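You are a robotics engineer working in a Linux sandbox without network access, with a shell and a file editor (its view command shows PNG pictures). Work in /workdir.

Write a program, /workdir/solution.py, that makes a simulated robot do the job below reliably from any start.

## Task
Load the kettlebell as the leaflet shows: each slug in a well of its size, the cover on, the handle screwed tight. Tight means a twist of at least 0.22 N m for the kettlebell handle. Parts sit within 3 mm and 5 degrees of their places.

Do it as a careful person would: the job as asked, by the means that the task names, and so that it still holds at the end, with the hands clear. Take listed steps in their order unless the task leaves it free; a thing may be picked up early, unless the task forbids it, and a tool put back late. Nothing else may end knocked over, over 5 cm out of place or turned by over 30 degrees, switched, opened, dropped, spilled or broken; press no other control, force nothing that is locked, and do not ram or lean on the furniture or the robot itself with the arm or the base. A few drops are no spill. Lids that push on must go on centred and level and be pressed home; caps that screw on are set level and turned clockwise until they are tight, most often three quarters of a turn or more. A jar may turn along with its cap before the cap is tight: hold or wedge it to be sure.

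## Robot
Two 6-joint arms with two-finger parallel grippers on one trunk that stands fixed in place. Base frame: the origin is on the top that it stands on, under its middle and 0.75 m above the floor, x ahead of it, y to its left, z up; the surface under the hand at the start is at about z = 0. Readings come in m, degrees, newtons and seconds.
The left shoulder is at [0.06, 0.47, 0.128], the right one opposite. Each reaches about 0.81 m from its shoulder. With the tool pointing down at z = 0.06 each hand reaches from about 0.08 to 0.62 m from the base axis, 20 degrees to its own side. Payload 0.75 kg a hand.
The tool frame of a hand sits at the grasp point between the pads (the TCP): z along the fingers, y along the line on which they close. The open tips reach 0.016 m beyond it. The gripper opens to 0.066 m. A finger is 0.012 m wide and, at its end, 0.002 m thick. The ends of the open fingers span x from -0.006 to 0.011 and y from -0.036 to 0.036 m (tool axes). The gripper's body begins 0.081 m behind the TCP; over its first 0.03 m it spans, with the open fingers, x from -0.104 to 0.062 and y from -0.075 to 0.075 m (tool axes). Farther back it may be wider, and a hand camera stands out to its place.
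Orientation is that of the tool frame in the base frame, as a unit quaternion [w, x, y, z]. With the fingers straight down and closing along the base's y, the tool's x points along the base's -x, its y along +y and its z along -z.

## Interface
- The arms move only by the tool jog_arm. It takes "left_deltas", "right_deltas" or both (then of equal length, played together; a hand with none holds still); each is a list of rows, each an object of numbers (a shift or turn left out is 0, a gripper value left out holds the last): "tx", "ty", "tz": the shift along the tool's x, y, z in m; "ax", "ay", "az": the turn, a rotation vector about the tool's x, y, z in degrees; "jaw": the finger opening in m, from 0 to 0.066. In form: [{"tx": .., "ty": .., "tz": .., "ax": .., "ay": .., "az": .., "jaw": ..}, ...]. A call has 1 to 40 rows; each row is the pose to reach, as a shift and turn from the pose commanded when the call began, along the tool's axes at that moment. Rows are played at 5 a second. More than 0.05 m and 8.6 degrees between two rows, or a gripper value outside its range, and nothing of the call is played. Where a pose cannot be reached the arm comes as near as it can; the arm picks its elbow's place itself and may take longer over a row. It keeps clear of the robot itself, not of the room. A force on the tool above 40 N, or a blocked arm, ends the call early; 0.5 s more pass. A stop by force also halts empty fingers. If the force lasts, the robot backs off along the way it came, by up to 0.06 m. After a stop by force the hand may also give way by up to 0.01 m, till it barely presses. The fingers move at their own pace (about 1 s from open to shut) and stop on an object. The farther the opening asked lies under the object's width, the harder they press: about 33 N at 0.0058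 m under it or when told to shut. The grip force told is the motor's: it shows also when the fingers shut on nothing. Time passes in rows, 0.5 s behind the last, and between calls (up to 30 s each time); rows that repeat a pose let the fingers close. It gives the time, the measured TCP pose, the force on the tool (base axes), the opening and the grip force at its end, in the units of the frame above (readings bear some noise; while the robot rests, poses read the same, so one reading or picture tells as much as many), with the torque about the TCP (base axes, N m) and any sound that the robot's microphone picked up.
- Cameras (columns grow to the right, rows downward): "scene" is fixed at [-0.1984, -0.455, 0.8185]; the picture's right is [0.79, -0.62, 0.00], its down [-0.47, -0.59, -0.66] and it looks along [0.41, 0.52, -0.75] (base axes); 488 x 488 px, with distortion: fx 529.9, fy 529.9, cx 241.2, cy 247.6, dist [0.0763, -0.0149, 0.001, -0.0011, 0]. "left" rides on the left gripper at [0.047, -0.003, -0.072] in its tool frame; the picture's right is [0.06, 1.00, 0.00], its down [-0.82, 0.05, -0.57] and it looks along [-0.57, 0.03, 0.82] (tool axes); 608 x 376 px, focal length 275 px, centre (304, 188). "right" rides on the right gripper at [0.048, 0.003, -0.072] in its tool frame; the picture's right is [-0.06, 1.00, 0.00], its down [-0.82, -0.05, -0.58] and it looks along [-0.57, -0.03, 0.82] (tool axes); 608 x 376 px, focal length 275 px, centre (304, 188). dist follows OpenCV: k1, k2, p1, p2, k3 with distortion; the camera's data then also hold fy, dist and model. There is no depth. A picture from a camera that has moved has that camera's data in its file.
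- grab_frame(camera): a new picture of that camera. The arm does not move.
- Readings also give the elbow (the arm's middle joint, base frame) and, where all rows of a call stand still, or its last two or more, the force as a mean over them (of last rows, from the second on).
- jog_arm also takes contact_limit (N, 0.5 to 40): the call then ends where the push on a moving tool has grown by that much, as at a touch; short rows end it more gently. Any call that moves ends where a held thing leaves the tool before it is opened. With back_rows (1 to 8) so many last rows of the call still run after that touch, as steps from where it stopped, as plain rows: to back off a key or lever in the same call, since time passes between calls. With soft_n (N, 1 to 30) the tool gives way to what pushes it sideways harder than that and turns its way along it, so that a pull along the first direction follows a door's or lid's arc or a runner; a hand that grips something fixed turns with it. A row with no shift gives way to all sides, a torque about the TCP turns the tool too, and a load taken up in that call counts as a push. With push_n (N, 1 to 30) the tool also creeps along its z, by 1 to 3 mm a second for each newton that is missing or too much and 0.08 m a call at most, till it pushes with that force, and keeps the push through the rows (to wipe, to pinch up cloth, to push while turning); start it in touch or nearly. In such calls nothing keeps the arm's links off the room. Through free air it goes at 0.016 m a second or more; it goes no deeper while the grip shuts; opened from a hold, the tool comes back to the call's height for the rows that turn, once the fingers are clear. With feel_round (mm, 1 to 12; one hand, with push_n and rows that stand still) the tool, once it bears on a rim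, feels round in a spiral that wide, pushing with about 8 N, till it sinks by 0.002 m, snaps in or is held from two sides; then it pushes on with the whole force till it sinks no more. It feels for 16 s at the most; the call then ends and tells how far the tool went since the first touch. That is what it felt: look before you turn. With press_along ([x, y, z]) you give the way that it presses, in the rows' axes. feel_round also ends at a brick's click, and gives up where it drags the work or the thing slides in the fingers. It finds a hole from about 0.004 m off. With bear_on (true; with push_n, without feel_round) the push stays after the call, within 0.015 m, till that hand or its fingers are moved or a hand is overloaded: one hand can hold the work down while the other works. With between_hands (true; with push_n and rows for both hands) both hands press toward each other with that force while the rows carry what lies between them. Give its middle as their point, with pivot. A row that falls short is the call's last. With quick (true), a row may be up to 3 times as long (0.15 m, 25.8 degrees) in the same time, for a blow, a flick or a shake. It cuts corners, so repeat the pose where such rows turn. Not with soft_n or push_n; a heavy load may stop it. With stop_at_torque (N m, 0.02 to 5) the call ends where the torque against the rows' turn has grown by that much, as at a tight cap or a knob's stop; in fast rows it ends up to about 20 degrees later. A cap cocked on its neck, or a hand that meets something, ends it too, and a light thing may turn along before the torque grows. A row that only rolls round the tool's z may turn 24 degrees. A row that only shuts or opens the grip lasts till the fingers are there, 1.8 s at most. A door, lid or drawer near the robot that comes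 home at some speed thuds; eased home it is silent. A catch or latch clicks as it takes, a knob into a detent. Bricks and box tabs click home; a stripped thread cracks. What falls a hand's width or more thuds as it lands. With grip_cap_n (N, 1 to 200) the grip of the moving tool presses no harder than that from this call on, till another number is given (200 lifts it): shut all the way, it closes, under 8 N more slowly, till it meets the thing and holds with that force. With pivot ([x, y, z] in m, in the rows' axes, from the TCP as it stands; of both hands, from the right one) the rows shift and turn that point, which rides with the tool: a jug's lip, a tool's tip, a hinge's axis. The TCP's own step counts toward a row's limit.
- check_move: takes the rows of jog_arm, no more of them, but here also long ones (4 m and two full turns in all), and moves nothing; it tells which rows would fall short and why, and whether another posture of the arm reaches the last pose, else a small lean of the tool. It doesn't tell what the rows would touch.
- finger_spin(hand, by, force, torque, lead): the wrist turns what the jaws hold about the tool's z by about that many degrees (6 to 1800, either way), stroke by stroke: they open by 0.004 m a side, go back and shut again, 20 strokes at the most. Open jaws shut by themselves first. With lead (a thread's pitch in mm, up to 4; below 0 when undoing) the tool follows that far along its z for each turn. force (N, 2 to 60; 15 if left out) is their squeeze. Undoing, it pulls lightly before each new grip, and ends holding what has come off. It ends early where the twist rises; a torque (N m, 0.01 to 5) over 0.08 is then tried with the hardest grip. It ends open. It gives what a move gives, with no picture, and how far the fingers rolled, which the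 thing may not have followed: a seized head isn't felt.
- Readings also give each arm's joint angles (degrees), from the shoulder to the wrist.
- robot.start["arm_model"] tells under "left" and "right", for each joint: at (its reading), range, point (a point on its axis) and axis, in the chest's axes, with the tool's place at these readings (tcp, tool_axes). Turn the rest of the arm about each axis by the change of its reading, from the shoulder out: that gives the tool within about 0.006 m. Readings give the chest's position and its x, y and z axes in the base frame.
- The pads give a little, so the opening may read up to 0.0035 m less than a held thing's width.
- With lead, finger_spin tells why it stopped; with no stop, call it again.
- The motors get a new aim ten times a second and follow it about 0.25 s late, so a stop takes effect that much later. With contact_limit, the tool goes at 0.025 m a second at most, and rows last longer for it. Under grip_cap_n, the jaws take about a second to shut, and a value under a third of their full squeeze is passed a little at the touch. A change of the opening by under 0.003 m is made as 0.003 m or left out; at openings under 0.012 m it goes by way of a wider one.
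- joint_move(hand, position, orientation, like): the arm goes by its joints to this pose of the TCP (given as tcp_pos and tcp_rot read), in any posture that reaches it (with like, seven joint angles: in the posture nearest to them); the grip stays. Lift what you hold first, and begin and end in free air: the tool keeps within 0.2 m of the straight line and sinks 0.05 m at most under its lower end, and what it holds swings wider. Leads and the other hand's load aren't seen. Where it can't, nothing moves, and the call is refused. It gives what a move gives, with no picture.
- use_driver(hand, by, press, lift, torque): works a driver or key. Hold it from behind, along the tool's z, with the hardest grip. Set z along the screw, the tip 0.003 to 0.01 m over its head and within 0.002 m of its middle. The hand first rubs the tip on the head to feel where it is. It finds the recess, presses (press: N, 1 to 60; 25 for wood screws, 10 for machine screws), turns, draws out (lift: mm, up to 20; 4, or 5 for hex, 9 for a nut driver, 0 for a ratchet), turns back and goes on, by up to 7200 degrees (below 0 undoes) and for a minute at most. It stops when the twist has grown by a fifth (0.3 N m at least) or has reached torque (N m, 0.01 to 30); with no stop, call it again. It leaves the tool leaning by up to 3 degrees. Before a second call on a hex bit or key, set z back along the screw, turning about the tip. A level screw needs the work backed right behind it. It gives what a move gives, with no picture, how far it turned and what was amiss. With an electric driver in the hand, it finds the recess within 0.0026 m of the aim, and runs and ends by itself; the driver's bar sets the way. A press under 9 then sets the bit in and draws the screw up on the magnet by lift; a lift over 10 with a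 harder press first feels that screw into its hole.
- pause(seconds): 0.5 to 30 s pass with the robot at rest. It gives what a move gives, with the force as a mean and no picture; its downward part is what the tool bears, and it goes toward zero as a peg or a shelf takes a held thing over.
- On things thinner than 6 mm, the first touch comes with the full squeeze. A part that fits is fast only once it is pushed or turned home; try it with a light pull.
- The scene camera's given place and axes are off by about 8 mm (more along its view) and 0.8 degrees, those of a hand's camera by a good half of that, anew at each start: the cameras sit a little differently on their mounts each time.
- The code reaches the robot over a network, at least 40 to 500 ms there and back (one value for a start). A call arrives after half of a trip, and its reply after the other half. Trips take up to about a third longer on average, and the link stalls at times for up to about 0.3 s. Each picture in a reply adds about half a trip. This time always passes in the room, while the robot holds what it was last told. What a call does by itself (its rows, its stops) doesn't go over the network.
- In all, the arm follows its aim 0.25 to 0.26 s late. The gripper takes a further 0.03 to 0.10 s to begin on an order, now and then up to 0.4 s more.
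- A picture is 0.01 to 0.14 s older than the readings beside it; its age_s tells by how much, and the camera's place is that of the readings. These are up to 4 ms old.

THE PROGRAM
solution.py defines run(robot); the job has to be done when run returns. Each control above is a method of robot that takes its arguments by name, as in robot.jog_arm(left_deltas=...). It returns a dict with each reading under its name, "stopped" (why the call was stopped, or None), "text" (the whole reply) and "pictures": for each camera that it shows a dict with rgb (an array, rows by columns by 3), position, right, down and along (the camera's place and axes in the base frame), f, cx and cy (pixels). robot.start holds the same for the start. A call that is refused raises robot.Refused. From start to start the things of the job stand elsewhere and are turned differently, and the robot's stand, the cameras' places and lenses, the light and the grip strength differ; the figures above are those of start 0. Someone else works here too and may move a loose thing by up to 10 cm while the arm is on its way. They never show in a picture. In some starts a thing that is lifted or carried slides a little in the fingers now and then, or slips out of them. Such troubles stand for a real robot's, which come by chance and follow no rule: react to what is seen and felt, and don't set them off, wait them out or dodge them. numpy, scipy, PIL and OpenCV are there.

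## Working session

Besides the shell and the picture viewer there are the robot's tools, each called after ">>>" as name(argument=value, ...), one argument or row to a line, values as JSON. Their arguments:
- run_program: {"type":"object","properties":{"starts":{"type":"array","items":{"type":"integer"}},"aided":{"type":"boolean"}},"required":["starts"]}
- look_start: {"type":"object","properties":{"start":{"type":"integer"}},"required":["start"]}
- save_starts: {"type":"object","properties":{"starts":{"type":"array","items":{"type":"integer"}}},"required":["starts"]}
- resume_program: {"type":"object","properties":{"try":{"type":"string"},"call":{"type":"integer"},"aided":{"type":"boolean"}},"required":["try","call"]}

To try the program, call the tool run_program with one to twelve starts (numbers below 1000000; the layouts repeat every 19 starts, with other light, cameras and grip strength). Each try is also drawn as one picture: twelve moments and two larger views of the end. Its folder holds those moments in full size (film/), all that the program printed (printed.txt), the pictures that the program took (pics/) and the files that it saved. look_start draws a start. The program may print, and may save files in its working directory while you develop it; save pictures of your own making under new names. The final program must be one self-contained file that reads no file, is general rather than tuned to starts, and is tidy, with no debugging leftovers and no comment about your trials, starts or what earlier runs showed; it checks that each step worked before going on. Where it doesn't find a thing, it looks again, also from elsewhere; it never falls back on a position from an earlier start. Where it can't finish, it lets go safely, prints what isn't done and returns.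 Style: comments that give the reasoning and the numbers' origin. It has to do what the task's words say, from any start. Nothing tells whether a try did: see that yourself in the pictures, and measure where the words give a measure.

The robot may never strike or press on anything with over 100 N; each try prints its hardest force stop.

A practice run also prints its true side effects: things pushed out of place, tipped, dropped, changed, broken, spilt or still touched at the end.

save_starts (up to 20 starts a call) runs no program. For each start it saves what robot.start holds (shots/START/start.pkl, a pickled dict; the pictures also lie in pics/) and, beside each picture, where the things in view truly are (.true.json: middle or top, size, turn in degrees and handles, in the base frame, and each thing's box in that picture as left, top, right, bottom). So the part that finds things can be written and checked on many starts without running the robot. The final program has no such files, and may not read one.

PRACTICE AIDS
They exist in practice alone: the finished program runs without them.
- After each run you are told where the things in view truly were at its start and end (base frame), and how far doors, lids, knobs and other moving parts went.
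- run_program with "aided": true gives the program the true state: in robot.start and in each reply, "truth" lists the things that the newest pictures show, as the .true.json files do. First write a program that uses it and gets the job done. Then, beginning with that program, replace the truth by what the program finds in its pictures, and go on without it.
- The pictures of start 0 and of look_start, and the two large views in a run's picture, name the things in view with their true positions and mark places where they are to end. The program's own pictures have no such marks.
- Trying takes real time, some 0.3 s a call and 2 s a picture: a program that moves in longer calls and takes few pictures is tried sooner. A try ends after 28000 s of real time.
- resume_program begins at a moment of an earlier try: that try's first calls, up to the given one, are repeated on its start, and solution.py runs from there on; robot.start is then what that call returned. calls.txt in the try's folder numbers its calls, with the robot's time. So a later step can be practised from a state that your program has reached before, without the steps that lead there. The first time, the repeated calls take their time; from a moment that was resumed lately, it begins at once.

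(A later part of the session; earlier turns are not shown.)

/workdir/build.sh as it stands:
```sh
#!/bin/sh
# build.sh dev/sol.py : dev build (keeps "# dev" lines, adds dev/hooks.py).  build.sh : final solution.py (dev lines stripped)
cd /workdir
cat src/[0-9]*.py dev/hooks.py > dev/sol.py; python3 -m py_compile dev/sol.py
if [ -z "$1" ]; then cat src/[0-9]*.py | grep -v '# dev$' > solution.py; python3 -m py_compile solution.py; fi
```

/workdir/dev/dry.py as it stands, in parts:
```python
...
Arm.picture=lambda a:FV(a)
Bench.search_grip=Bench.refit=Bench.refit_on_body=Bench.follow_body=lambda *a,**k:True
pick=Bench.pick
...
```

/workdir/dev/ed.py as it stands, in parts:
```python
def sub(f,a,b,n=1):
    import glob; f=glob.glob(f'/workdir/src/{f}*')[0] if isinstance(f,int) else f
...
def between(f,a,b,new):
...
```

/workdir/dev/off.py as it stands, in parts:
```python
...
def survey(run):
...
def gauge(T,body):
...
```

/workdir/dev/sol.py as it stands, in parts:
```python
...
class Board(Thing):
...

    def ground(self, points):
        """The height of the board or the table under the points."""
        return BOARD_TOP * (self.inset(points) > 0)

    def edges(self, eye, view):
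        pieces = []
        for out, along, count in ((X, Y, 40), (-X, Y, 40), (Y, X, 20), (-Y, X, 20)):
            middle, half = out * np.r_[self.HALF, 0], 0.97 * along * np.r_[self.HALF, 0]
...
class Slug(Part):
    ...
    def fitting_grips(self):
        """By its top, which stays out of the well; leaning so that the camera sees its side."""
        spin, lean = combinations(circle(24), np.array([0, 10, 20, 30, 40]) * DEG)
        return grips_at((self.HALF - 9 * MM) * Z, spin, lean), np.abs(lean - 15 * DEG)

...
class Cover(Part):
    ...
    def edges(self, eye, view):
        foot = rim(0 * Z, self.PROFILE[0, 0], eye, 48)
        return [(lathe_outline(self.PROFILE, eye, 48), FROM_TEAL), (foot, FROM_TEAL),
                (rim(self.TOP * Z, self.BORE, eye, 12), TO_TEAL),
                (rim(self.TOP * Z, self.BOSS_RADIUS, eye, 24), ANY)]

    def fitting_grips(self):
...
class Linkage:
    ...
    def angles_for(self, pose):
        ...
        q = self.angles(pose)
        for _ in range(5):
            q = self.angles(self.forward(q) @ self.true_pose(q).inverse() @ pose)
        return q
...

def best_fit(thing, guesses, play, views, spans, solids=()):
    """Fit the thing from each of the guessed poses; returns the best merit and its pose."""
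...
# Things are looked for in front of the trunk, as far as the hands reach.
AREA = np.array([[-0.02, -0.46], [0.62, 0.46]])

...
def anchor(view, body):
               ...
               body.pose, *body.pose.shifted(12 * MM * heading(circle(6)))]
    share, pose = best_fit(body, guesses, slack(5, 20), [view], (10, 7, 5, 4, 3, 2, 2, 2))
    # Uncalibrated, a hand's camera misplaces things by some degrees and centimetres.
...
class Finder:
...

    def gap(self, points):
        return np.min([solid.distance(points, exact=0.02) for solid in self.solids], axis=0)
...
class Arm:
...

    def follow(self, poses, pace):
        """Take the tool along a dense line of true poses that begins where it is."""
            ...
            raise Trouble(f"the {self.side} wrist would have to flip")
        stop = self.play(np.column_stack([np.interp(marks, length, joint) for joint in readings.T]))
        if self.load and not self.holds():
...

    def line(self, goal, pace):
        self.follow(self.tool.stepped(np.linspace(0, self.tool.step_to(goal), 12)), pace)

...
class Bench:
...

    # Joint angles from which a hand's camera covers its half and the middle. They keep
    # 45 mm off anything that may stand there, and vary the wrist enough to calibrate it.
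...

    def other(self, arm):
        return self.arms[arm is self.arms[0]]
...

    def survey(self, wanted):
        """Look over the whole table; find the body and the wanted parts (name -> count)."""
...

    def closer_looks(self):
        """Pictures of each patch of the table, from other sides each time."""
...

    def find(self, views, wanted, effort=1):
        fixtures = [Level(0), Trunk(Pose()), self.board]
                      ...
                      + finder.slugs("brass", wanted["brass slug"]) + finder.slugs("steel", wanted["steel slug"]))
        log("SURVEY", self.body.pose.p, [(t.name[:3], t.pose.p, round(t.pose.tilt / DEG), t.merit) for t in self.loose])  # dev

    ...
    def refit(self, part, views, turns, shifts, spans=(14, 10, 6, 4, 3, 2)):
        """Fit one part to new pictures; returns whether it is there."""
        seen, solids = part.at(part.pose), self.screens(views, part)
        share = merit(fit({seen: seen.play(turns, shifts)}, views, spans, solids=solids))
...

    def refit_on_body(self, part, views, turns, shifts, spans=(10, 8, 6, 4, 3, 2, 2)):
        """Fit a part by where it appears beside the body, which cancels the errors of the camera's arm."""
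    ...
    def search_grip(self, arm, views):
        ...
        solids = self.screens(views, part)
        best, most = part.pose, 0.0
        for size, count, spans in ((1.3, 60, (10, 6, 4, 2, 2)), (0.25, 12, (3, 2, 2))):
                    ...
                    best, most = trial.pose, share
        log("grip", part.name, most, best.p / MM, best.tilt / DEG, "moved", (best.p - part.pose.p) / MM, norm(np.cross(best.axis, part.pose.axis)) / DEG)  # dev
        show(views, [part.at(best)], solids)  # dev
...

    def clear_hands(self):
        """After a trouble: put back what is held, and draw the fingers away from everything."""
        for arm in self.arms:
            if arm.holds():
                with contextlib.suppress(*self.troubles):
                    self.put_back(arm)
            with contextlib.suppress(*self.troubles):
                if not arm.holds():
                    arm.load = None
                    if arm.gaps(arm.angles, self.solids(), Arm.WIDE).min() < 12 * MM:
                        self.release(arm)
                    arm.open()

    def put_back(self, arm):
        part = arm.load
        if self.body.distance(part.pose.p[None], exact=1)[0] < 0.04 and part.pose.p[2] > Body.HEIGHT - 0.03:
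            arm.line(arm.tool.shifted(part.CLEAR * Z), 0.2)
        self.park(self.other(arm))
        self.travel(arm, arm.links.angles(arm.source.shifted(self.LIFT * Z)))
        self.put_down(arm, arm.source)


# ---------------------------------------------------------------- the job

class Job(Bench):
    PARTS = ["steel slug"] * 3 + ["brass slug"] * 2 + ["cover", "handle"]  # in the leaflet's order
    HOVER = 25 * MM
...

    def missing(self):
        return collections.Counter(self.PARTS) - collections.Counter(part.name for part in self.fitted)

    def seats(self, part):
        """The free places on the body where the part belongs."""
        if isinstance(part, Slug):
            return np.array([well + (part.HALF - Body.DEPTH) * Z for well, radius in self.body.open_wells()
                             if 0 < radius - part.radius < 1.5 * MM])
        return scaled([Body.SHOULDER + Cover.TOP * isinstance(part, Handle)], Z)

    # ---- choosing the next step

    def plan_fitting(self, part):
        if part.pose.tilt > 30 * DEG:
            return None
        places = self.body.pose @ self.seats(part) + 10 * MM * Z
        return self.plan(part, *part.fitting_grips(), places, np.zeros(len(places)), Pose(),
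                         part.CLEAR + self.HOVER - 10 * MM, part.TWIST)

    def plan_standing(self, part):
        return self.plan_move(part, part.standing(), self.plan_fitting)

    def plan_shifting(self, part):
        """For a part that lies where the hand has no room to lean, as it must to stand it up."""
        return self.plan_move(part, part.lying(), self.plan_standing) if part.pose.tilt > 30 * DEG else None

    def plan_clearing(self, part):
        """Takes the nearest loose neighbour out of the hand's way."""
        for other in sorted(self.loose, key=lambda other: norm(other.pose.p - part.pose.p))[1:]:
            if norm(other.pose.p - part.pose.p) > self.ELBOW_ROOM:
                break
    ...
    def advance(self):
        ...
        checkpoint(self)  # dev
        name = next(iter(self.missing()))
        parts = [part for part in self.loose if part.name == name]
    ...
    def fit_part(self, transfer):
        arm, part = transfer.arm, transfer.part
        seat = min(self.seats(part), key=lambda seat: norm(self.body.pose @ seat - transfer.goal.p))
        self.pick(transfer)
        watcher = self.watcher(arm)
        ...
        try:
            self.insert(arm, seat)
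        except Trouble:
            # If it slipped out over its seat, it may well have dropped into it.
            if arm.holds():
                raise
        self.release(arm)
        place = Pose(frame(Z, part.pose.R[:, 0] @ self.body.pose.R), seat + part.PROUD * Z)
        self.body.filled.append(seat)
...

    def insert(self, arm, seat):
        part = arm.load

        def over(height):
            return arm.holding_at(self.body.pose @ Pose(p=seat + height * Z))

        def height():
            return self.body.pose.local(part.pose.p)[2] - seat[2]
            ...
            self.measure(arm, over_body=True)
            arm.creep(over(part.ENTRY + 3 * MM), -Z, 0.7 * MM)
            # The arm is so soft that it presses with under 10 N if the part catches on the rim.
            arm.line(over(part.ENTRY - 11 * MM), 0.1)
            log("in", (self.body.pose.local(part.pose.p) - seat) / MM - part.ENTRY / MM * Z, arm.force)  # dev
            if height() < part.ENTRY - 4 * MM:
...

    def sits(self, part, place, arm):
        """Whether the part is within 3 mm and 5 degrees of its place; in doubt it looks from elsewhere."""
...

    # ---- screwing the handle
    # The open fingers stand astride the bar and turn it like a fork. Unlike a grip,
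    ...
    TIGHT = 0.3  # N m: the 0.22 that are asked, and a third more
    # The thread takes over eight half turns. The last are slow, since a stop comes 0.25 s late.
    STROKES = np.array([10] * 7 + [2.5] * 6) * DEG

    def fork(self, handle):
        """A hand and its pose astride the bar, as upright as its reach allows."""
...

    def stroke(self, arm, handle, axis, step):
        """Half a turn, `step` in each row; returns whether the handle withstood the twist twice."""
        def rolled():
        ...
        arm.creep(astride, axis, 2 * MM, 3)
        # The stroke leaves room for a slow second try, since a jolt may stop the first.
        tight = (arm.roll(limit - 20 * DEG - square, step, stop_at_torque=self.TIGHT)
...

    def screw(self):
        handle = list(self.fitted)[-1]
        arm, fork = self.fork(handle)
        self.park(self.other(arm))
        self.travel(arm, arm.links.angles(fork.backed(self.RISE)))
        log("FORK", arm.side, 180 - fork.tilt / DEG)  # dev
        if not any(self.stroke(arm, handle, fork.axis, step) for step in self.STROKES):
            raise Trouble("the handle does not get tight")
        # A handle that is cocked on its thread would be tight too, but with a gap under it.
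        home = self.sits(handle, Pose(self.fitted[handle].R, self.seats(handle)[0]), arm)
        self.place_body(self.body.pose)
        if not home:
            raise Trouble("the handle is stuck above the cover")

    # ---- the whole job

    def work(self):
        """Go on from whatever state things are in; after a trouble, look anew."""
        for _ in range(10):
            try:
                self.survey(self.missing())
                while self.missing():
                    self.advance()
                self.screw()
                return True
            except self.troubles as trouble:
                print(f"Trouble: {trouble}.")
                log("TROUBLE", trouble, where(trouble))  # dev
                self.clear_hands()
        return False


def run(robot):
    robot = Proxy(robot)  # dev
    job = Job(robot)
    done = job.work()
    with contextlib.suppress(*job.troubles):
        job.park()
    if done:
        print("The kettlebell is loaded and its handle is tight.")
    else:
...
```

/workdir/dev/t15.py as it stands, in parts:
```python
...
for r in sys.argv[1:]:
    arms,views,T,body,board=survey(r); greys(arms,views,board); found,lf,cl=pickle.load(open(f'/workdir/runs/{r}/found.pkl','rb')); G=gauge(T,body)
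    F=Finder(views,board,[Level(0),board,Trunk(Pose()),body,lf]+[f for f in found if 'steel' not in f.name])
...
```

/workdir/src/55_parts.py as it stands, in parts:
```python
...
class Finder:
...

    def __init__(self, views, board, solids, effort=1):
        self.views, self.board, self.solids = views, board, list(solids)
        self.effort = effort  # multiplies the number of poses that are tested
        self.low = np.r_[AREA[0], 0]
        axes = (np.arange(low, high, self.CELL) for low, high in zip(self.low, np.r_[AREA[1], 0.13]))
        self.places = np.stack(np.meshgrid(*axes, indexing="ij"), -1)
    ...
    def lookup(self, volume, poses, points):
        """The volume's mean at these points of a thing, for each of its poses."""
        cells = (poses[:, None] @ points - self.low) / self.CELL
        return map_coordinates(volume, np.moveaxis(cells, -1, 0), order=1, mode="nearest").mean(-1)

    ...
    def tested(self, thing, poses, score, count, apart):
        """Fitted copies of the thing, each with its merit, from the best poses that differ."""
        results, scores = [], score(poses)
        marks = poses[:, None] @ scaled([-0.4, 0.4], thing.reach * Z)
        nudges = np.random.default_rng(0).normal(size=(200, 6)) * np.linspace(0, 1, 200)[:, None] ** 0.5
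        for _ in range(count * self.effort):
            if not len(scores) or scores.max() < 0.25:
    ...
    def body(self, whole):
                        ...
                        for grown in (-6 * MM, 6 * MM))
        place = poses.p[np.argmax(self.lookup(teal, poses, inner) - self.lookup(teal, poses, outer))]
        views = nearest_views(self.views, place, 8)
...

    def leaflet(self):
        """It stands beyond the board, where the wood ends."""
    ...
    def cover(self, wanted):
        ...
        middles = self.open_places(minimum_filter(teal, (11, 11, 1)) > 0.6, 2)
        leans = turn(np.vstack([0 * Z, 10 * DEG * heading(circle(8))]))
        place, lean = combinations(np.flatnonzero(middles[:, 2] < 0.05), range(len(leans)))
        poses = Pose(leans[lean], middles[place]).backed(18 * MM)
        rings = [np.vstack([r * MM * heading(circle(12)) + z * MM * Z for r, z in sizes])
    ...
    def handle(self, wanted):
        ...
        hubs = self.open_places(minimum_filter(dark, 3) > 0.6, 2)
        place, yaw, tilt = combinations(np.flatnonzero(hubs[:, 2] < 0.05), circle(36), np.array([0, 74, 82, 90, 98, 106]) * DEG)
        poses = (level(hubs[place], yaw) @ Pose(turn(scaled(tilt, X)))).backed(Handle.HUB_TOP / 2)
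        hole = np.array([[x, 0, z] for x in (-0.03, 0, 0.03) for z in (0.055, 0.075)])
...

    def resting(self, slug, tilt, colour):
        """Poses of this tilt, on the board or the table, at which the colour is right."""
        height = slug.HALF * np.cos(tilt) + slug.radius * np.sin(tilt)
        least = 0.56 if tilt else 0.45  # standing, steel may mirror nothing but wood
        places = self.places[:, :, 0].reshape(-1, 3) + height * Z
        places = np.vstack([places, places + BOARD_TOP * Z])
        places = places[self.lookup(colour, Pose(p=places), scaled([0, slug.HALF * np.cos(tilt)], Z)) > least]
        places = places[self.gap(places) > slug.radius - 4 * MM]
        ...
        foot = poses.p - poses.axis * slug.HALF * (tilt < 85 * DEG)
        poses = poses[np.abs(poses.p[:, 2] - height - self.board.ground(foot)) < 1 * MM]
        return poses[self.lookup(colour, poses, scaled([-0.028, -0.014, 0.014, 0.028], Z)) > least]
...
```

View /workdir/v/a.jpg

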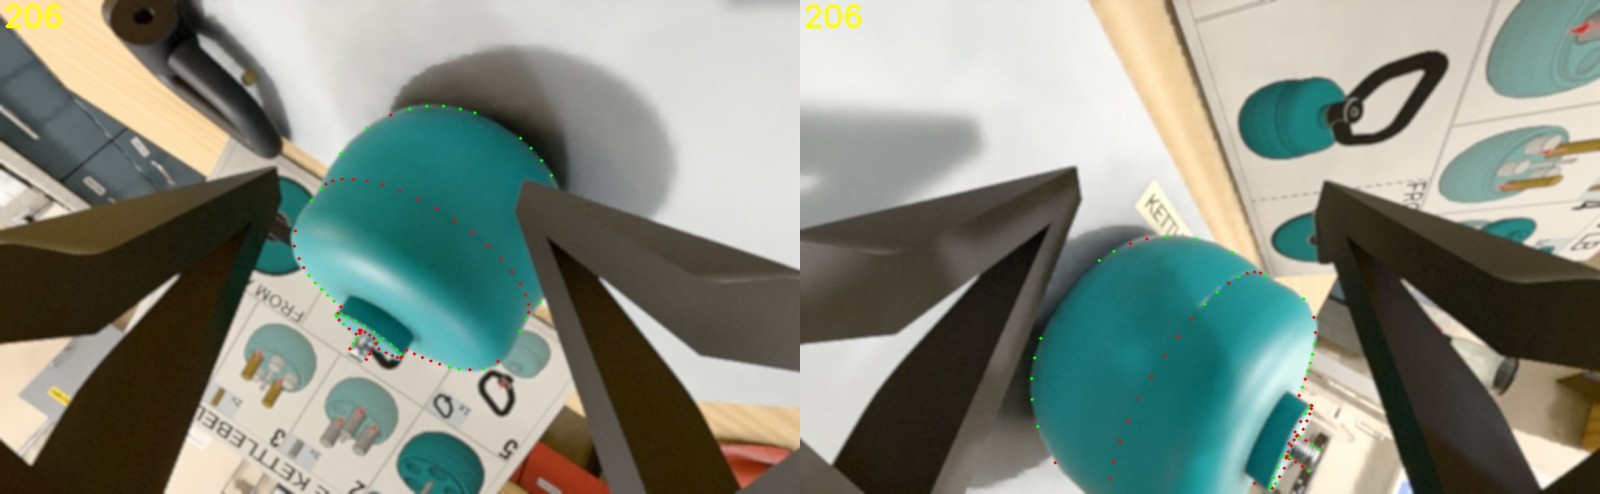

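```bash
cd /workdir/dev && python3 - <<'P'
from ed import *
# things
sub(20,'''        foot = rim(0 * Z, self.PROFILE[0, 0], eye, 48)
        return [(lathe_outline(self.PROFILE, eye, 48), FROM_TEAL), (foot, FROM_TEAL),
                (rim(self.TOP * Z, self.BORE, eye, 12), TO_TEAL),
                (rim(self.TOP * Z, self.BOSS_RADIUS, eye, 24), ANY)]
''','''        pieces = [(lathe_outline(self.PROFILE, eye, 48), FROM_TEAL), (rim(self.TOP * Z, self.BOSS_RADIUS, eye, 24), ANY)]
        # Once seated, it meets the body in a seam that hardly shows, and the stud fills its bore.
        if abs(self.pose.p[2] - Body.HEIGHT - Body.SHOULDER) > 3 * MM:
            pieces += [(rim(0 * Z, self.PROFILE[0, 0], eye, 48), FROM_TEAL), (rim(self.TOP * Z, self.BORE, eye, 12), TO_TEAL)]
        return pieces
''')
sub(20,"np.array([0, 10, 20, 30, 40]) * DEG)\n        return grips_at((self.HALF - 9 * MM) * Z, spin, lean), np.abs(lean - 15 * DEG)",
       "np.array([0, 12, 24, 32, 40]) * DEG)\n        return grips_at((self.HALF - 9 * MM) * Z, spin, lean), 2 * np.abs(lean - 24 * DEG)")
# vision
between(40,'def best_fit(',None,'''def best_fit(thing, guesses, play, views, spans, solids=(), enough=1.0):
    """Fit the thing from one guessed pose after another; returns the best merit and its pose."""
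    most, best = -1.0, None
    for guess in guesses:
        trial = thing.at(guess)
        share = merit(fit({trial: play}, views, spans, solids=solids))
        if share > most:
            most, best = share, trial.pose
        if most > enough:
            break
    return most, best
''')
sub(50,"(10, 7, 5, 4, 3, 2, 2, 2))","(10, 7, 5, 4, 3, 2, 2, 2), enough=0.7)")
sub(50,"AREA = np.array([[-0.02, -0.46], [0.62, 0.46]])","AREA = np.array([[-0.06, -0.54], [0.62, 0.54]])")
# finder
sub(55,'''    def __init__(self, views, board, solids, effort=1):
        self.views, self.board, self.solids = views, board, list(solids)
        self.effort = effort  # multiplies the number of poses that are tested
''','''    def __init__(self, views, board, solids, thorough=False):
        self.views, self.board, self.solids = views, board, list(solids)
        self.thorough = thorough  # tests more poses, also those in which only a fall leaves a thing
        self.whole = None
''')
sub(55,"np.r_[AREA[1], 0.13]","np.r_[AREA[1], 0.17]")
sub(55,"range(count * self.effort)","range(count * (3 if self.thorough else 1))")
between(55,"        place = poses.p[np.argmax(self.lookup(teal, poses, inner)","    def leaflet(",'''        scores = self.lookup(teal, poses, inner) - self.lookup(teal, poses, outer)
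        if scores.max() < 0.2:
            raise Trouble("the kettlebell's body was not found")
        place = poses.p[scores.argmax()]
        views, flat = nearest_views(self.views, place, 8), slack([0, 0, 6], [5, 5, 0])
        _, rough = best_fit(whole, level(place, circle(30)), flat, views[:4], (7, 4, 2, 2))
        share, whole.pose = best_fit(whole, rough @ level(0 * Z, circle(5)), flat, views, (7, 4, 2, 2))
        log("found body", scores.max(), share)  # dev
        self.whole = whole
        self.solids.append(whole)
        return whole.pose

    def seated(self, kind, seats):
        """A part of this kind at one of these seats on the body, if there is one."""
        play = kind.play(np.array([1, 1, 6]), np.array([0.3, 0.3, 4]))
        results = []
        for place in self.whole.pose @ seats:
            guesses = level(place + kind.PROUD / 2 * Z, circle(1 if kind.round else 12) / 2)
            share, pose = best_fit(kind, guesses, play, nearest_views(self.views, place, 8), kind.spans, self.solids)
            results.append((share, kind.at(pose)))
        share, part = max(results, key=lambda result: result[0])
        log("seated?", kind.name, share)  # dev
        part.merit = share  # dev
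        return [part] if share > self.ENOUGH else []

''')
sub(55,'''        leans = turn(np.vstack([0 * Z, 10 * DEG * heading(circle(8))]))
        place, lean = combinations(np.flatnonzero(middles[:, 2] < 0.05), range(len(leans)))
''','''        tilts = np.array([10, 22, 34, 46] if self.thorough else [10]) * DEG
        leans = turn(np.vstack([0 * Z, *scaled(tilts, heading(circle(12)))]))
        place, lean = combinations(np.flatnonzero(self.thorough | (middles[:, 2] < 0.05)), range(len(leans)))
''')
sub(55,'''        place, yaw, tilt = combinations(np.flatnonzero(hubs[:, 2] < 0.05), circle(36), np.array([0, 74, 82, 90, 98, 106]) * DEG)
''','''        tilts = (np.arange(0, 151, 10) if self.thorough else np.array([0, 74, 82, 90, 98, 106])) * DEG
        place, yaw, tilt = combinations(np.flatnonzero(self.thorough | (hubs[:, 2] < 0.05)), circle(36), tilts)
''')
sub(55,'''        places = np.vstack([places, places + BOARD_TOP * Z])
''','''        over_body = places[self.ground(places) > BOARD_TOP]
        places = np.vstack([places, places + BOARD_TOP * Z, over_body + Body.HEIGHT * Z])
''')
sub(55,"height - self.board.ground(foot))","height - self.ground(foot))")
sub(55,'''    def resting(self, slug, tilt, colour):
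        """Poses of this tilt, on the board or the table, at which the colour is right."""
''','''    def ground(self, points):
        on_body = self.thorough & (norm((points - self.whole.pose.p)[:, :2]) < Body.LIP)
        return np.where(on_body, Body.HEIGHT, self.board.ground(points))

    def resting(self, slug, tilt, colour):
        """Poses of this tilt, on the table, the board or the body, at which the colour is right."""
''')
# arm
sub(60,'def follow(self, poses, pace):','def follow(self, poses, pace, **options):')
sub(60,'for joint in readings.T]))','for joint in readings.T]), **options)')
sub(60,'''    def line(self, goal, pace):
        self.follow(self.tool.stepped(np.linspace(0, self.tool.step_to(goal), 12)), pace)''','''    def line(self, goal, pace, **options):
        self.follow(self.tool.stepped(np.linspace(0, self.tool.step_to(goal), 12)), pace, **options)''')
# bench
sub(70,'''    # Joint angles from which''','''    PARTS = [Slug("steel")] * 3 + [Slug("brass")] * 2 + [Cover(), Handle()]  # in the leaflet's order
    # Joint angles from which''')
sub(70,'''    def other(self, arm):''','''    def missing(self):
        return self.PARTS[len(self.fitted):]

    def unfound(self):
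        return collections.Counter(p.name for p in self.missing()) - collections.Counter(p.name for p in self.loose)

    def seats(self, part):
        """The free places on the body where the part belongs."""
        if isinstance(part, Slug):
            return np.array([well + (part.HALF - Body.DEPTH) * Z for well, radius in self.body.open_wells()
                             if 0 < radius - part.radius < 1.5 * MM])
        return scaled([Body.SHOULDER + Cover.TOP * isinstance(part, Handle)], Z)

    def nearest_seat(self, part, place):
        return min(self.seats(part), key=lambda seat: norm(self.body.pose @ seat - place))

    def is_home(self, part, proud):
        """Whether the part is within 3 mm and 5 degrees of a seat, or of a place up to `proud` over it."""
        offset = self.body.pose.local(part.pose.p) - self.nearest_seat(part, part.pose.p)
        return norm(offset - np.clip(offset[2], 0, proud) * Z) < 3 * MM and part.pose.tilt < 5 * DEG

    def accept(self, part):
        """From now on the part belongs to the body."""
        seat = self.nearest_seat(part, part.pose.p)
        self.loose.remove(part)
        self.body.filled.append(seat)
        self.fitted[part] = Pose(frame(Z, part.pose.R[:, 0] @ self.body.pose.R), seat + part.PROUD / 2 * Z)
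        self.place_body(self.body.pose)

    def other(self, arm):''')
between(70,'    def survey(self, wanted):','    def closer_looks(','''    def survey(self, stray):
        """Look over the whole table; find the body and the parts that are still missing on it."""
        views = self.overview(stray)
        if self.body is None:
            for arm in self.arms:
                arm.links.error = 0 * Linkage.SPREAD
                find_mount(arm, [view for view in views if view.arm is arm])
            self.body, self.board = calibrate(views)
            for arm in self.arms:
                arm.grey = board_colour(self.board, [view for view in views if view.arm is arm])
        self.find(views)
        if self.unfound():
            self.find(views + self.closer_looks(), thorough=True)

    def overview(self, stray):
        """Pictures from the survey's poses, with the joints off them by about `stray` where there is room."""
        views = []
        for arm in self.arms:
            self.park(self.other(arm))
            arm.open()
            for angles in self.SURVEY:
                choices = angles + self.chance.normal(size=(8, 6)) * np.linspace(stray, 0, 8)[:, None]
                free = (arm.gaps(choices, self.solids(), Arm.WIDE).min(-1) > Arm.MARGIN) & (arm.links.room(choices) > 0)
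                if free.any():
                    self.travel(arm, choices[free.argmax()])
                    views.append(arm.picture())
        return views

''')
between(70,'    def find(self, views, wanted','        log("SURVEY"','''    def find(self, views, thorough=False):
        fixtures = [Level(0), Trunk(Pose()), self.board]
        finder = Finder(views, self.board, fixtures, thorough)
        # The handle may have been turned or knocked off, so it is always sought anew.
        self.fitted = {part: place for part, place in self.fitted.items() if not isinstance(part, Handle)}
        self.place_body(finder.body(Assembly(self.body, self.fitted)))
        self.fixtures = [*fixtures, finder.leaflet(), *finder.cloth()]
        # A part that slipped out over its seat may well have dropped into it.
        self.loose = finder.seated(self.missing()[0], self.seats(self.missing()[0]))
        finder.solids += self.loose
        if self.loose and self.is_home(self.loose[0], self.loose[0].PROUD):
            self.accept(self.loose[0])
        wanted = self.unfound()
        self.loose += (finder.cover(wanted["cover"]) + finder.handle(wanted["handle"])
                       + finder.slugs("brass", wanted["brass slug"]) + finder.slugs("steel", wanted["steel slug"]))
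''')
between(70,'        seen, solids = part.at(part.pose), self.screens(views, part)','    def refit_on_body(','''        guesses = [part.pose, *part.pose.shifted(4 * MM * heading(circle(6)))]
        solids = self.screens(views, part)
        share, pose = best_fit(part, guesses, part.play(turns, shifts), views, spans, solids, enough=0.5)
        log("refit", part.name, share, pose.p / MM, pose.tilt / DEG, "moved", (pose.p - part.pose.p) / MM, norm(part.pose.step_to(pose)[:3]) / DEG)  # dev
        show(views, [part.at(pose)], solids)  # dev
        if share < self.AGREED:
            return False
        part.pose = pose
        return True

''')
between(70,'        best, most = part.pose, 0.0','        log("grip"','''        best = part.pose
        for size, count, spans in ((1.3, 60, (10, 6, 4, 2, 2)), (0.25, 12, (3, 2, 2))):
            steps = self.chance.normal(size=(count, 6)) * scaled(np.linspace(0, size, count), slack([3, 12, 3], [5, 1, 5]))
            most, best = best_fit(part, pinch.stepped(steps) @ pinch.inverse() @ best, part.play(4, 3), views, spans, solids)
''')
between(70,'    def clear_hands(self):',None,'''    def clear_hands(self):
        """After a trouble: put down what is held, and draw the fingers away from everything."""
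        for arm in self.arms:
            for way_down in (self.put_back, self.put_below):
                if arm.holds():
                    with contextlib.suppress(*self.troubles):
                        way_down(arm)
            with contextlib.suppress(*self.troubles):
                if arm.holds() or arm.gaps(arm.angles, self.solids(), Arm.WIDE).min() < 12 * MM:
                    self.release(arm)
            arm.load = None

    def put_back(self, arm):
        part = arm.load
        if self.body.distance(part.pose.p[None], exact=1)[0] < 0.04 and part.pose.p[2] > Body.HEIGHT - 0.03:
            arm.line(arm.tool.shifted(part.CLEAR * Z), 0.2)
        self.park(self.other(arm))
        self.travel(arm, arm.links.angles(arm.source.shifted(self.LIFT * Z)))
        self.put_down(arm, arm.source)

    @staticmethod
    def put_below(arm):
        """The last resort: lower the load until it touches whatever is under it."""
        arm.line(arm.tool.shifted(-arm.load.pose.p[2] * Z), 0.15, contact_limit=10)
''')
# job
between(80,'    PARTS = [','    HOVER','')
between(80,'    def missing(self):','    # ---- choosing','')
sub(80,"name = next(iter(self.missing()))","name = self.missing()[0].name")
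sub(80,"        seat = min(self.seats(part), key=lambda seat: norm(self.body.pose @ seat - transfer.goal.p))\n","        seat = self.nearest_seat(part, transfer.goal.p)\n")
between(80,'        try:\n            self.insert(arm, seat)','    def insert(','''        self.insert(arm, seat)
        self.release(arm)
        if not self.sits(part, seat, part.PROUD, watcher):
            raise Trouble(f"the {part.name} is not in its place")
        self.accept(part)

''')
between(80,'        def over(height):','        def height():','''        def over(height, aside=0.0):
            return arm.holding_at(self.body.pose @ Pose(p=seat + height * Z + aside))

''')
sub(80,'''        for _ in range(5):
            arm.line(over(part.CLEAR + 18 * MM), 0.3)''','''        # After two misses the aim goes round the middle, in case the pictures mislead it.
        for aside in [0 * Z, 0 * Z, *0.7 * MM * heading(2 * circle(5))]:
            arm.line(over(part.CLEAR + 18 * MM), 0.3)''')
sub(80,"over(part.ENTRY + 3 * MM)","over(part.ENTRY + 3 * MM, aside)")
sub(80,"over(part.ENTRY - 11 * MM)","over(part.ENTRY - 11 * MM, aside)")
sub(80,"/ MM - part.ENTRY / MM * Z, arm.force)","/ MM - part.ENTRY / MM * Z, arm.force, 'foot', (part.pose @ (-0.034 * Z) - self.body.pose @ seat) @ frame(Z, arm.tool.R[:, 0])[:, :2] / MM)")
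between(80,'    def sits(','    # ---- screwing','''    def sits(self, part, seat, proud, arm):
        """Look whether the part is home; in doubt, look again from elsewhere."""
        wanted = Pose(frame(Z, part.pose.R[:, 0]), self.body.pose @ seat + proud * Z)
        # A slug is upright if it is in its well at all, and that shows from above.
        for elevation in [None] * isinstance(part, Slug) + [20 * DEG, 40 * DEG]:
            part.pose = wanted
            if elevation:
                self.park(self.other(arm))
            views = self.look_round(arm, wanted.p, elevation) if elevation else [arm.picture()]
            turns = np.array([2, 2, 4]) if elevation else 0.1
            seen = self.refit_on_body(part, views, turns, np.array([0.3, 0.3, 4]), (8, 6, 4, 3, 2, 2))
            log("sits", seen, (part.pose.p - wanted.p) / MM, part.pose.tilt / DEG); truth(part.name, "body")  # dev
            if seen and self.is_home(part, proud):
                return True
        return False

''')
between(80,'    # The thread takes over eight','    def fork(','''    # The thread takes eight or nine half turns. All but the first are slow, since a stop comes 0.25 s late.
    quick_strokes = 6

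''')
sub(80,'''    def stroke(self, arm, handle, axis, step):
        """Half a turn, `step` in each row; returns whether the handle withstood the twist twice."""''','''    def stroke(self, arm, handle, axis):
        """Half a turn; returns whether the handle withstood the twist twice."""''')
sub(80,'''        # The stroke leaves room''','''        step = (10 if self.quick_strokes > 0 else 2.5) * DEG
        self.quick_strokes -= 1
        # The stroke leaves room''')
between(80,'    def screw(self):',None,'''    def screw(self):
        """Turn the handle until it is tight; returns whether it is then down on the cover."""
        handle = list(self.fitted)[-1]
        arm, fork = self.fork(handle)
        self.park(self.other(arm))
        self.travel(arm, arm.links.angles(fork.backed(self.RISE)))
        log("FORK", arm.side, 180 - fork.tilt / DEG)  # dev
        if not any(self.stroke(arm, handle, fork.axis) for _ in range(13)):
            raise Trouble("the handle does not get tight")
        # A handle that is cocked on its thread would be tight too, but with a gap under it.
        return self.sits(handle, self.seats(handle)[0], 0.0, arm)

    # ---- the whole job

    def work(self):
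        """Go on from whatever state things are in, looking anew after a trouble; returns what is left undone."""
        for attempt in range(10):
            try:
                self.survey(stray=min(attempt, 2) * 4 * DEG)
                # A part needs four steps at most: clearing its way, shifting, standing and fitting it.
                for _ in range(4 * len(self.missing())):
                    if self.missing():
                        self.advance()
                if not self.missing():
                    return [] if self.screw() else ["the handle is stuck above the cover"]
            except self.troubles as trouble:
                print(f"Trouble: {trouble}.")
                log("TROUBLE", trouble, where(trouble))  # dev
                self.clear_hands()
        return [f"a {part.name} is not fitted" for part in self.missing()] + ["the handle is not tight"]


def run(robot):
    robot = Proxy(robot)  # dev
    job = Job(robot)
    undone = job.work()
    with contextlib.suppress(*job.troubles):
        job.park()
    print(f"Not done: {', '.join(undone)}." if undone else "The kettlebell is loaded and its handle is tight.")
''')
P
cd .. && ./use.sh sol && cd dev && OMP_NUM_THREADS=1 python3 - <<'P'
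from off import *
J=Job(FakeRobot)
for a in J.arms: print(a.gaps(J.SURVEY,J.solids(),Arm.WIDE).min(-1)*1000,a.links.room(J.SURVEY)/DEG)
STATE['quiet']='print'
for r in ['014_start49','008_start34']:
    arms,views,T,body,board=survey(r); greys(arms,views,board); J.body,J.board=body,board
    for th in (False,True):
        t0=time.time(); J.find(views,th); print(time.time()-t0)
import resource; print(resource.getrusage(0).ru_maxrss/1e6)
P
```

```text
bash:  4368 Killed                     OMP_NUM_THREADS=1 python3 - <<'P'
from off import *
J=Job(FakeRobot)
for a in J.arms: print(a.gaps(J.SURVEY,J.solids(),Arm.WIDE).min(-1)*1000,a.links.room(J.SURVEY)/DEG)
STATE['quiet']='print'
for r in ['014_start49','008_start34']:
    arms,views,T,body,board=survey(r); greys(arms,views,board); J.body,J.board=body,board
    for th in (False,True):
        t0=time.time(); J.find(views,th); print(time.time()-t0)
import resource; print(resource.getrusage(0).ru_maxrss/1e6)
P
```

```bash
cd /workdir/dev && free -m | head -2; cat /sys/fs/cgroup/memory.max 2>/dev/null; python3 - <<'P'
from ed import *
sub(55,'''        cells = (poses[:, None] @ points - self.low) / self.CELL
''','''        if len(poses) > 20000:  # in halves, to spare memory
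            half = len(poses) // 2
            return np.r_[self.lookup(volume, poses[:half], points), self.lookup(volume, poses[half:], points)]
        cells = (poses[:, None] @ points - self.low) / self.CELL
''')
sub(55,'''        results, scores = [], score(poses)
''','''        results, scores = [], score(poses)
        log("   cands", thing.name, len(poses)) if STATE['quiet'] else 0  # dev
''')
P
cat > t17.py <<'P'
from off import *
import resource; resource.setrlimit(resource.RLIMIT_AS,(3<<30,3<<30))
J=Job(FakeRobot)
for a in J.arms: print(a.gaps(J.SURVEY,J.solids(),Arm.WIDE).min(-1)*1000,a.links.room(J.SURVEY)/DEG)
STATE['quiet']='print'
for r in sys.argv[1:]:
    arms,views,T,body,board=survey(r); greys(arms,views,board); J.body,J.board=body,board
    for th in (False,True):
        t0=time.time(); J.find(views,th); print(time.time()-t0,resource.getrusage(0).ru_maxrss/1e6,flush=True)
P
../use.sh sol; OMP_NUM_THREADS=1 python3 -u t17.py 014_start49 2>&1 | cut -c1-200 | tail -42
```

```text
               total        used        free      shared  buff/cache   available
Mem:            3984         228        3856          13          47        3756
[ 98.42  97.82  66.81  51.83 110.25  46.04  74.61  76.88] [30. 15. 20. 30. 10. 30. 30. 18.]
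[ 98.36  97.77  66.81  51.77 110.2   45.97  74.55  76.87] [30. 15. 20. 30. 10. 30. 30. 18.]
found body 0.57 0.88
seated? steel slug 0.28
   cands cover 3003
   cands handle 79272
   cands brass slug 33
   cands brass slug 534
   cands brass slug 617
   cands brass slug 86
   cands brass slug 45
   cands brass slug 135
   cands steel slug 22417
   cands steel slug 96668
   cands steel slug 189364
   cands steel slug 230222
   cands steel slug 242789
   cands steel slug 249809
SURVEY [0.28 0.001 0.085] [[cov [0.22 -0.23 0.011] 9 0.88] [han [0.38 0.060 0.034] 93 0.64] [bra [0.38 -0.015 0.046] 0 0.75] [bra [0.15 0.21 0.010] 90 0.64] [ste [0.30 0.11 0.046] 0 0.82] [ste [0.40 -
32.44942283630371 0.563228
found body 0.57 0.88
seated? steel slug 0.28
   cands cover 16415
   cands handle 4097664
   cands brass slug 33
   cands brass slug 534
   cands brass slug 617
   cands brass slug 86
   cands brass slug 45
   cands brass slug 135
   cands steel slug 22973
   cands steel slug 104076
   cands steel slug 196944
   cands steel slug 239491
   cands steel slug 253763
   cands steel slug 262520
SURVEY [0.28 0.001 0.085] [[cov [0.22 -0.23 0.011] 9 0.89] [han [0.38 0.060 0.034] 93 0.63] [bra [0.38 -0.015 0.046] 0 0.75] [bra [0.15 0.21 0.010] 90 0.64] [ste [0.30 0.11 0.046] 0 0.82] [ste [0.40 -
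86.19528651237488 1.688644
```

```bash
cd /workdir/dev && python3 - <<'P'
from ed import *
sub(55,"np.flatnonzero(self.thorough | (middles[:, 2] < 0.05))","self.supported(middles)")
sub(55,"np.flatnonzero(self.thorough | (hubs[:, 2] < 0.05))","self.supported(hubs)")
sub(55,'''    def gap(self, points):''','''    def supported(self, places):
        """Indices of the places that are near the table, or in a thorough search near the body."""
        return np.flatnonzero((places[:, 2] < 0.05) | self.thorough & (self.whole.distance(places, exact=1) < 0.04))

    def gap(self, points):''')
P
cat > collect.py <<'P'
from off import *
import sol,resource
info=[]
sol.log=lambda *a: info.append(' '.join(sol._fmt(x) for x in a[-2:] if not isinstance(x,str))) if a[0] in('found body','seated?') or a[:2]==('   cands','handle') else 0
for r in sys.argv[1:]:
    arms,views,T,body,board=survey(r); greys(arms,views,board); t0=time.time(); G=gauge(T,body); p0=body.pose
    J=Job(FakeRobot); J.body,J.board=body,board; info.clear(); J.find(views,os.environ.get('TH')=='1'); found=J.loose
    err=[min(norm(G@np.array(t['centre'])-f.pose.p) for t in T if f.name in t['name']) for f in found if isinstance(f,Slug)]
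    pickle.dump((found,J.fixtures[3],J.fixtures[4:]),open(f'/workdir/runs/{r}/found.pkl','wb'))
    print(r[9:],len(found),*[round(100*t.merit) for t in found],round(max(err)*1000,1),'|',*info,round(p0.step_to(body.pose)[2]/DEG),round(time.time()-t0),round(resource.getrusage(0).ru_maxrss/1e6,1),flush=True)
P
TH=1 ./par.sh collect.py '01[345]*'
```

```text
38 7 95 79 82 77 79 79 67 2.2 | 0.58 0.89 0.27 144000 0 63 0.6
41 7 87 71 85 78 82 76 73 2.8 | 0.56 0.85 0.23 221184 0 63 0.6
44 7 93 78 82 80 80 79 77 2.1 | 0.55 0.89 0.26 212544 0 66 0.6
45 7 88 79 84 72 73 73 66 2.6 | 0.55 0.90 0.25 275904 0 65 0.6
39 7 92 78 81 64 78 73 69 2.9 | 0.59 0.88 0.31 201024 0 63 0.6
42 7 94 71 86 65 85 78 67 2.7 | 0.61 0.90 0.30 188352 0 67 0.6
43 7 94 76 82 73 73 67 50 2.2 | 0.58 0.86 0.29 161856 0 54 0.6
49 7 89 64 75 64 82 79 77 2.0 | 0.57 0.88 0.28 211392 0 65 0.6
50 7 77 58 73 72 74 73 61 3.6 | 0.47 0.88 0.20 220032 0 64 0.6
52 7 90 77 72 70 81 77 75 1.9 | 0.58 0.90 0.31 204480 0 74 0.6
46 7 85 67 76 68 84 72 68 2.7 | 0.48 0.88 0.26 239040 0 66 0.6
```

```bash
cd /workdir/dev && python3 - <<'P'
from ed import *
sub(55,"            results.append((share, kind.at(pose)))\n","            results.append((share * (pose.p[2] > place[2] - 3 * MM), kind.at(pose)))\n")
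P
cat > fault.py <<'P'
"""dev build with faults of my own making, to exercise the recovery code"""
import os,sol,json
from sol import *
plan=json.load(open('/workdir/dev/faults.json')).get(os.getcwd().split('start')[-1],[])
def due(kind,part):
    key=f'{kind}:{part.name[:2]}'
    if key in plan: plan.remove(key); log('>>','FAULT',key); return True
sits,measure,stroke,travel,put_back=Job.sits,Job.measure,Job.stroke,Job.travel,Job.put_back
def sits2(s,part,*a): return False if due('doubt',part) else sits(s,part,*a)
def measure2(s,arm,over_body=False):
    if over_body and due('back',arm.load): raise Trouble('injected')
    if over_body and due('off',arm.load): arm.line(arm.tool.shifted(0.008*unit((s.body.pose.p-arm.load.pose.p+1e-4)*[1,1,0])),0.3); plan.append('drop:'+arm.load.name[:2])
    if over_body and due('drop',arm.load): arm.stay(2,jaw=arm.opening+0.012); raise Trouble('injected drop')
    return measure(s,arm,over_body)
def stroke2(s,arm,handle,axis):
    if s.quick_strokes==3 and due('stroke',handle): raise Trouble('injected')
    return stroke(s,arm,handle,axis)
def travel2(s,arm,angles):
    if arm.load and due('lost',arm.load): arm.stay(2,jaw=arm.opening+0.012); raise Trouble('injected drop')
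    if arm.load and due('below',arm.load): plan.append('noway:'+arm.load.name[:2]); raise Trouble('injected')
    return travel(s,arm,angles)
def put_back2(s,arm):
    if due('noway',arm.load): raise Trouble('injected')
    return put_back(s,arm)
Job.sits,Job.measure,Job.stroke,Job.travel,Job.put_back=sits2,measure2,stroke2,travel2,put_back2
P
cat > faults.json <<'P'
{"59":["doubt:st","doubt:co"],"48":["back:br","doubt:ha"],"51":["back:co","stroke:ha"],"53":["back:ha","below:st"]}
P
cd .. && ./use.sh fault && cd dev && python3 - <<'P'
from ed import *
sub('/workdir/dev/dry.py',"Bench.search_grip=","Job.sits=Bench.search_grip=")
P
./par.sh dry.py '01[345]*' && ../use.sh fault
```

```text
start38 stL24>24:0.1 stL24>24:0.1 stL23>24:0.3 brR24>24:0.1 brL24>24:0.1 coR8>0:0.5 haR15>80:2.2 haR18>18:0.9 152 320 10
start41 stL24>24:0.1 stL24>24:0.2 stL24>24:0.3 brL24>24:0.1 brR24>24:0.2 coR12>8:0.7 haR7>88:2.2 haR22>22:1.0 150 310 9
start44 stL24>24:0.1 stL24>24:0.2 stL24>24:0.3 brL24>24:0.1 brL24>24:0.5 coR0>0:0.2 haR18>64:2.2 haR6>6:0.5 150 310 8
start45 stL24>24:0.1 stL24>24:0.2 stL41>50:1.3 stL24>24:0.3 brL24>24:0.2 brL40>50:1.4 brR32>32:0.7 coR10>0:0.5 haR15>80:2.1 haR17>17:0.9 180 387 12
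start39 stL24>24:0.1 stL24>24:0.1 stL37>50:2.2 stL24>24:0.3 brL24>24:0.1 brL23>24:0.4 coR0>0:0.3 haR0>96:3.9 haR13>13:0.8 165 351 12
start42 stR24>24:0.1 stL24>24:0.1 stL39>50:0.9 stL24>24:0.2 brR24>24:0.1 haL45>45:2.3 brR30>60:1.2 brR24>24:0.5 coR16>16:1.1 haL8>8:0.6 182 405 12
start43 stL24>24:0.1 stL24>24:0.2 stR11>10_:2.7 stL40>50:0.9 stL24>24:0.2 brL24>24:0.1 brL24>24:0.4 coR8>8:0.6 haR19>19:0.9 164 333 17
start49 stR24>24:0.1 stL24>24:0.1 stR24>24:0.2 brR24>24:0.1 brL40>50:1.3 brL24>24:0.2 coR16>8:0.7 haL16>11_:5.2 haL36>61:4.4 haL19>19:0.9 183 385 17
start50 stR24>24:0.2 stR24>24:0.2 stL1>1_:2.5 stL20>70:1.3 stR24>24:0.2 brR24>24:0.1 brR24>24:0.3 coR0>0:0.2 haR30>77:4.3 haR6>6:0.5 181 390 15
start52 stL24>24:0.1 stR24>24:0.1 stL24>24:0.2 brL24>24:0.2 brL24>70:1.4 brL24>24:0.3 coR0>0:0.2 haR15>76:5.5 haR8>8:0.6 167 353 12
start46 stL24>24:0.1 stL24>24:0.1 stL24>24:0.3 brR24>24:0.1 brL39>50:1.3 brL24>24:0.2 coR0>0:0.2 haR13>96:3.7 haR6>6:0.5 167 368 10
```

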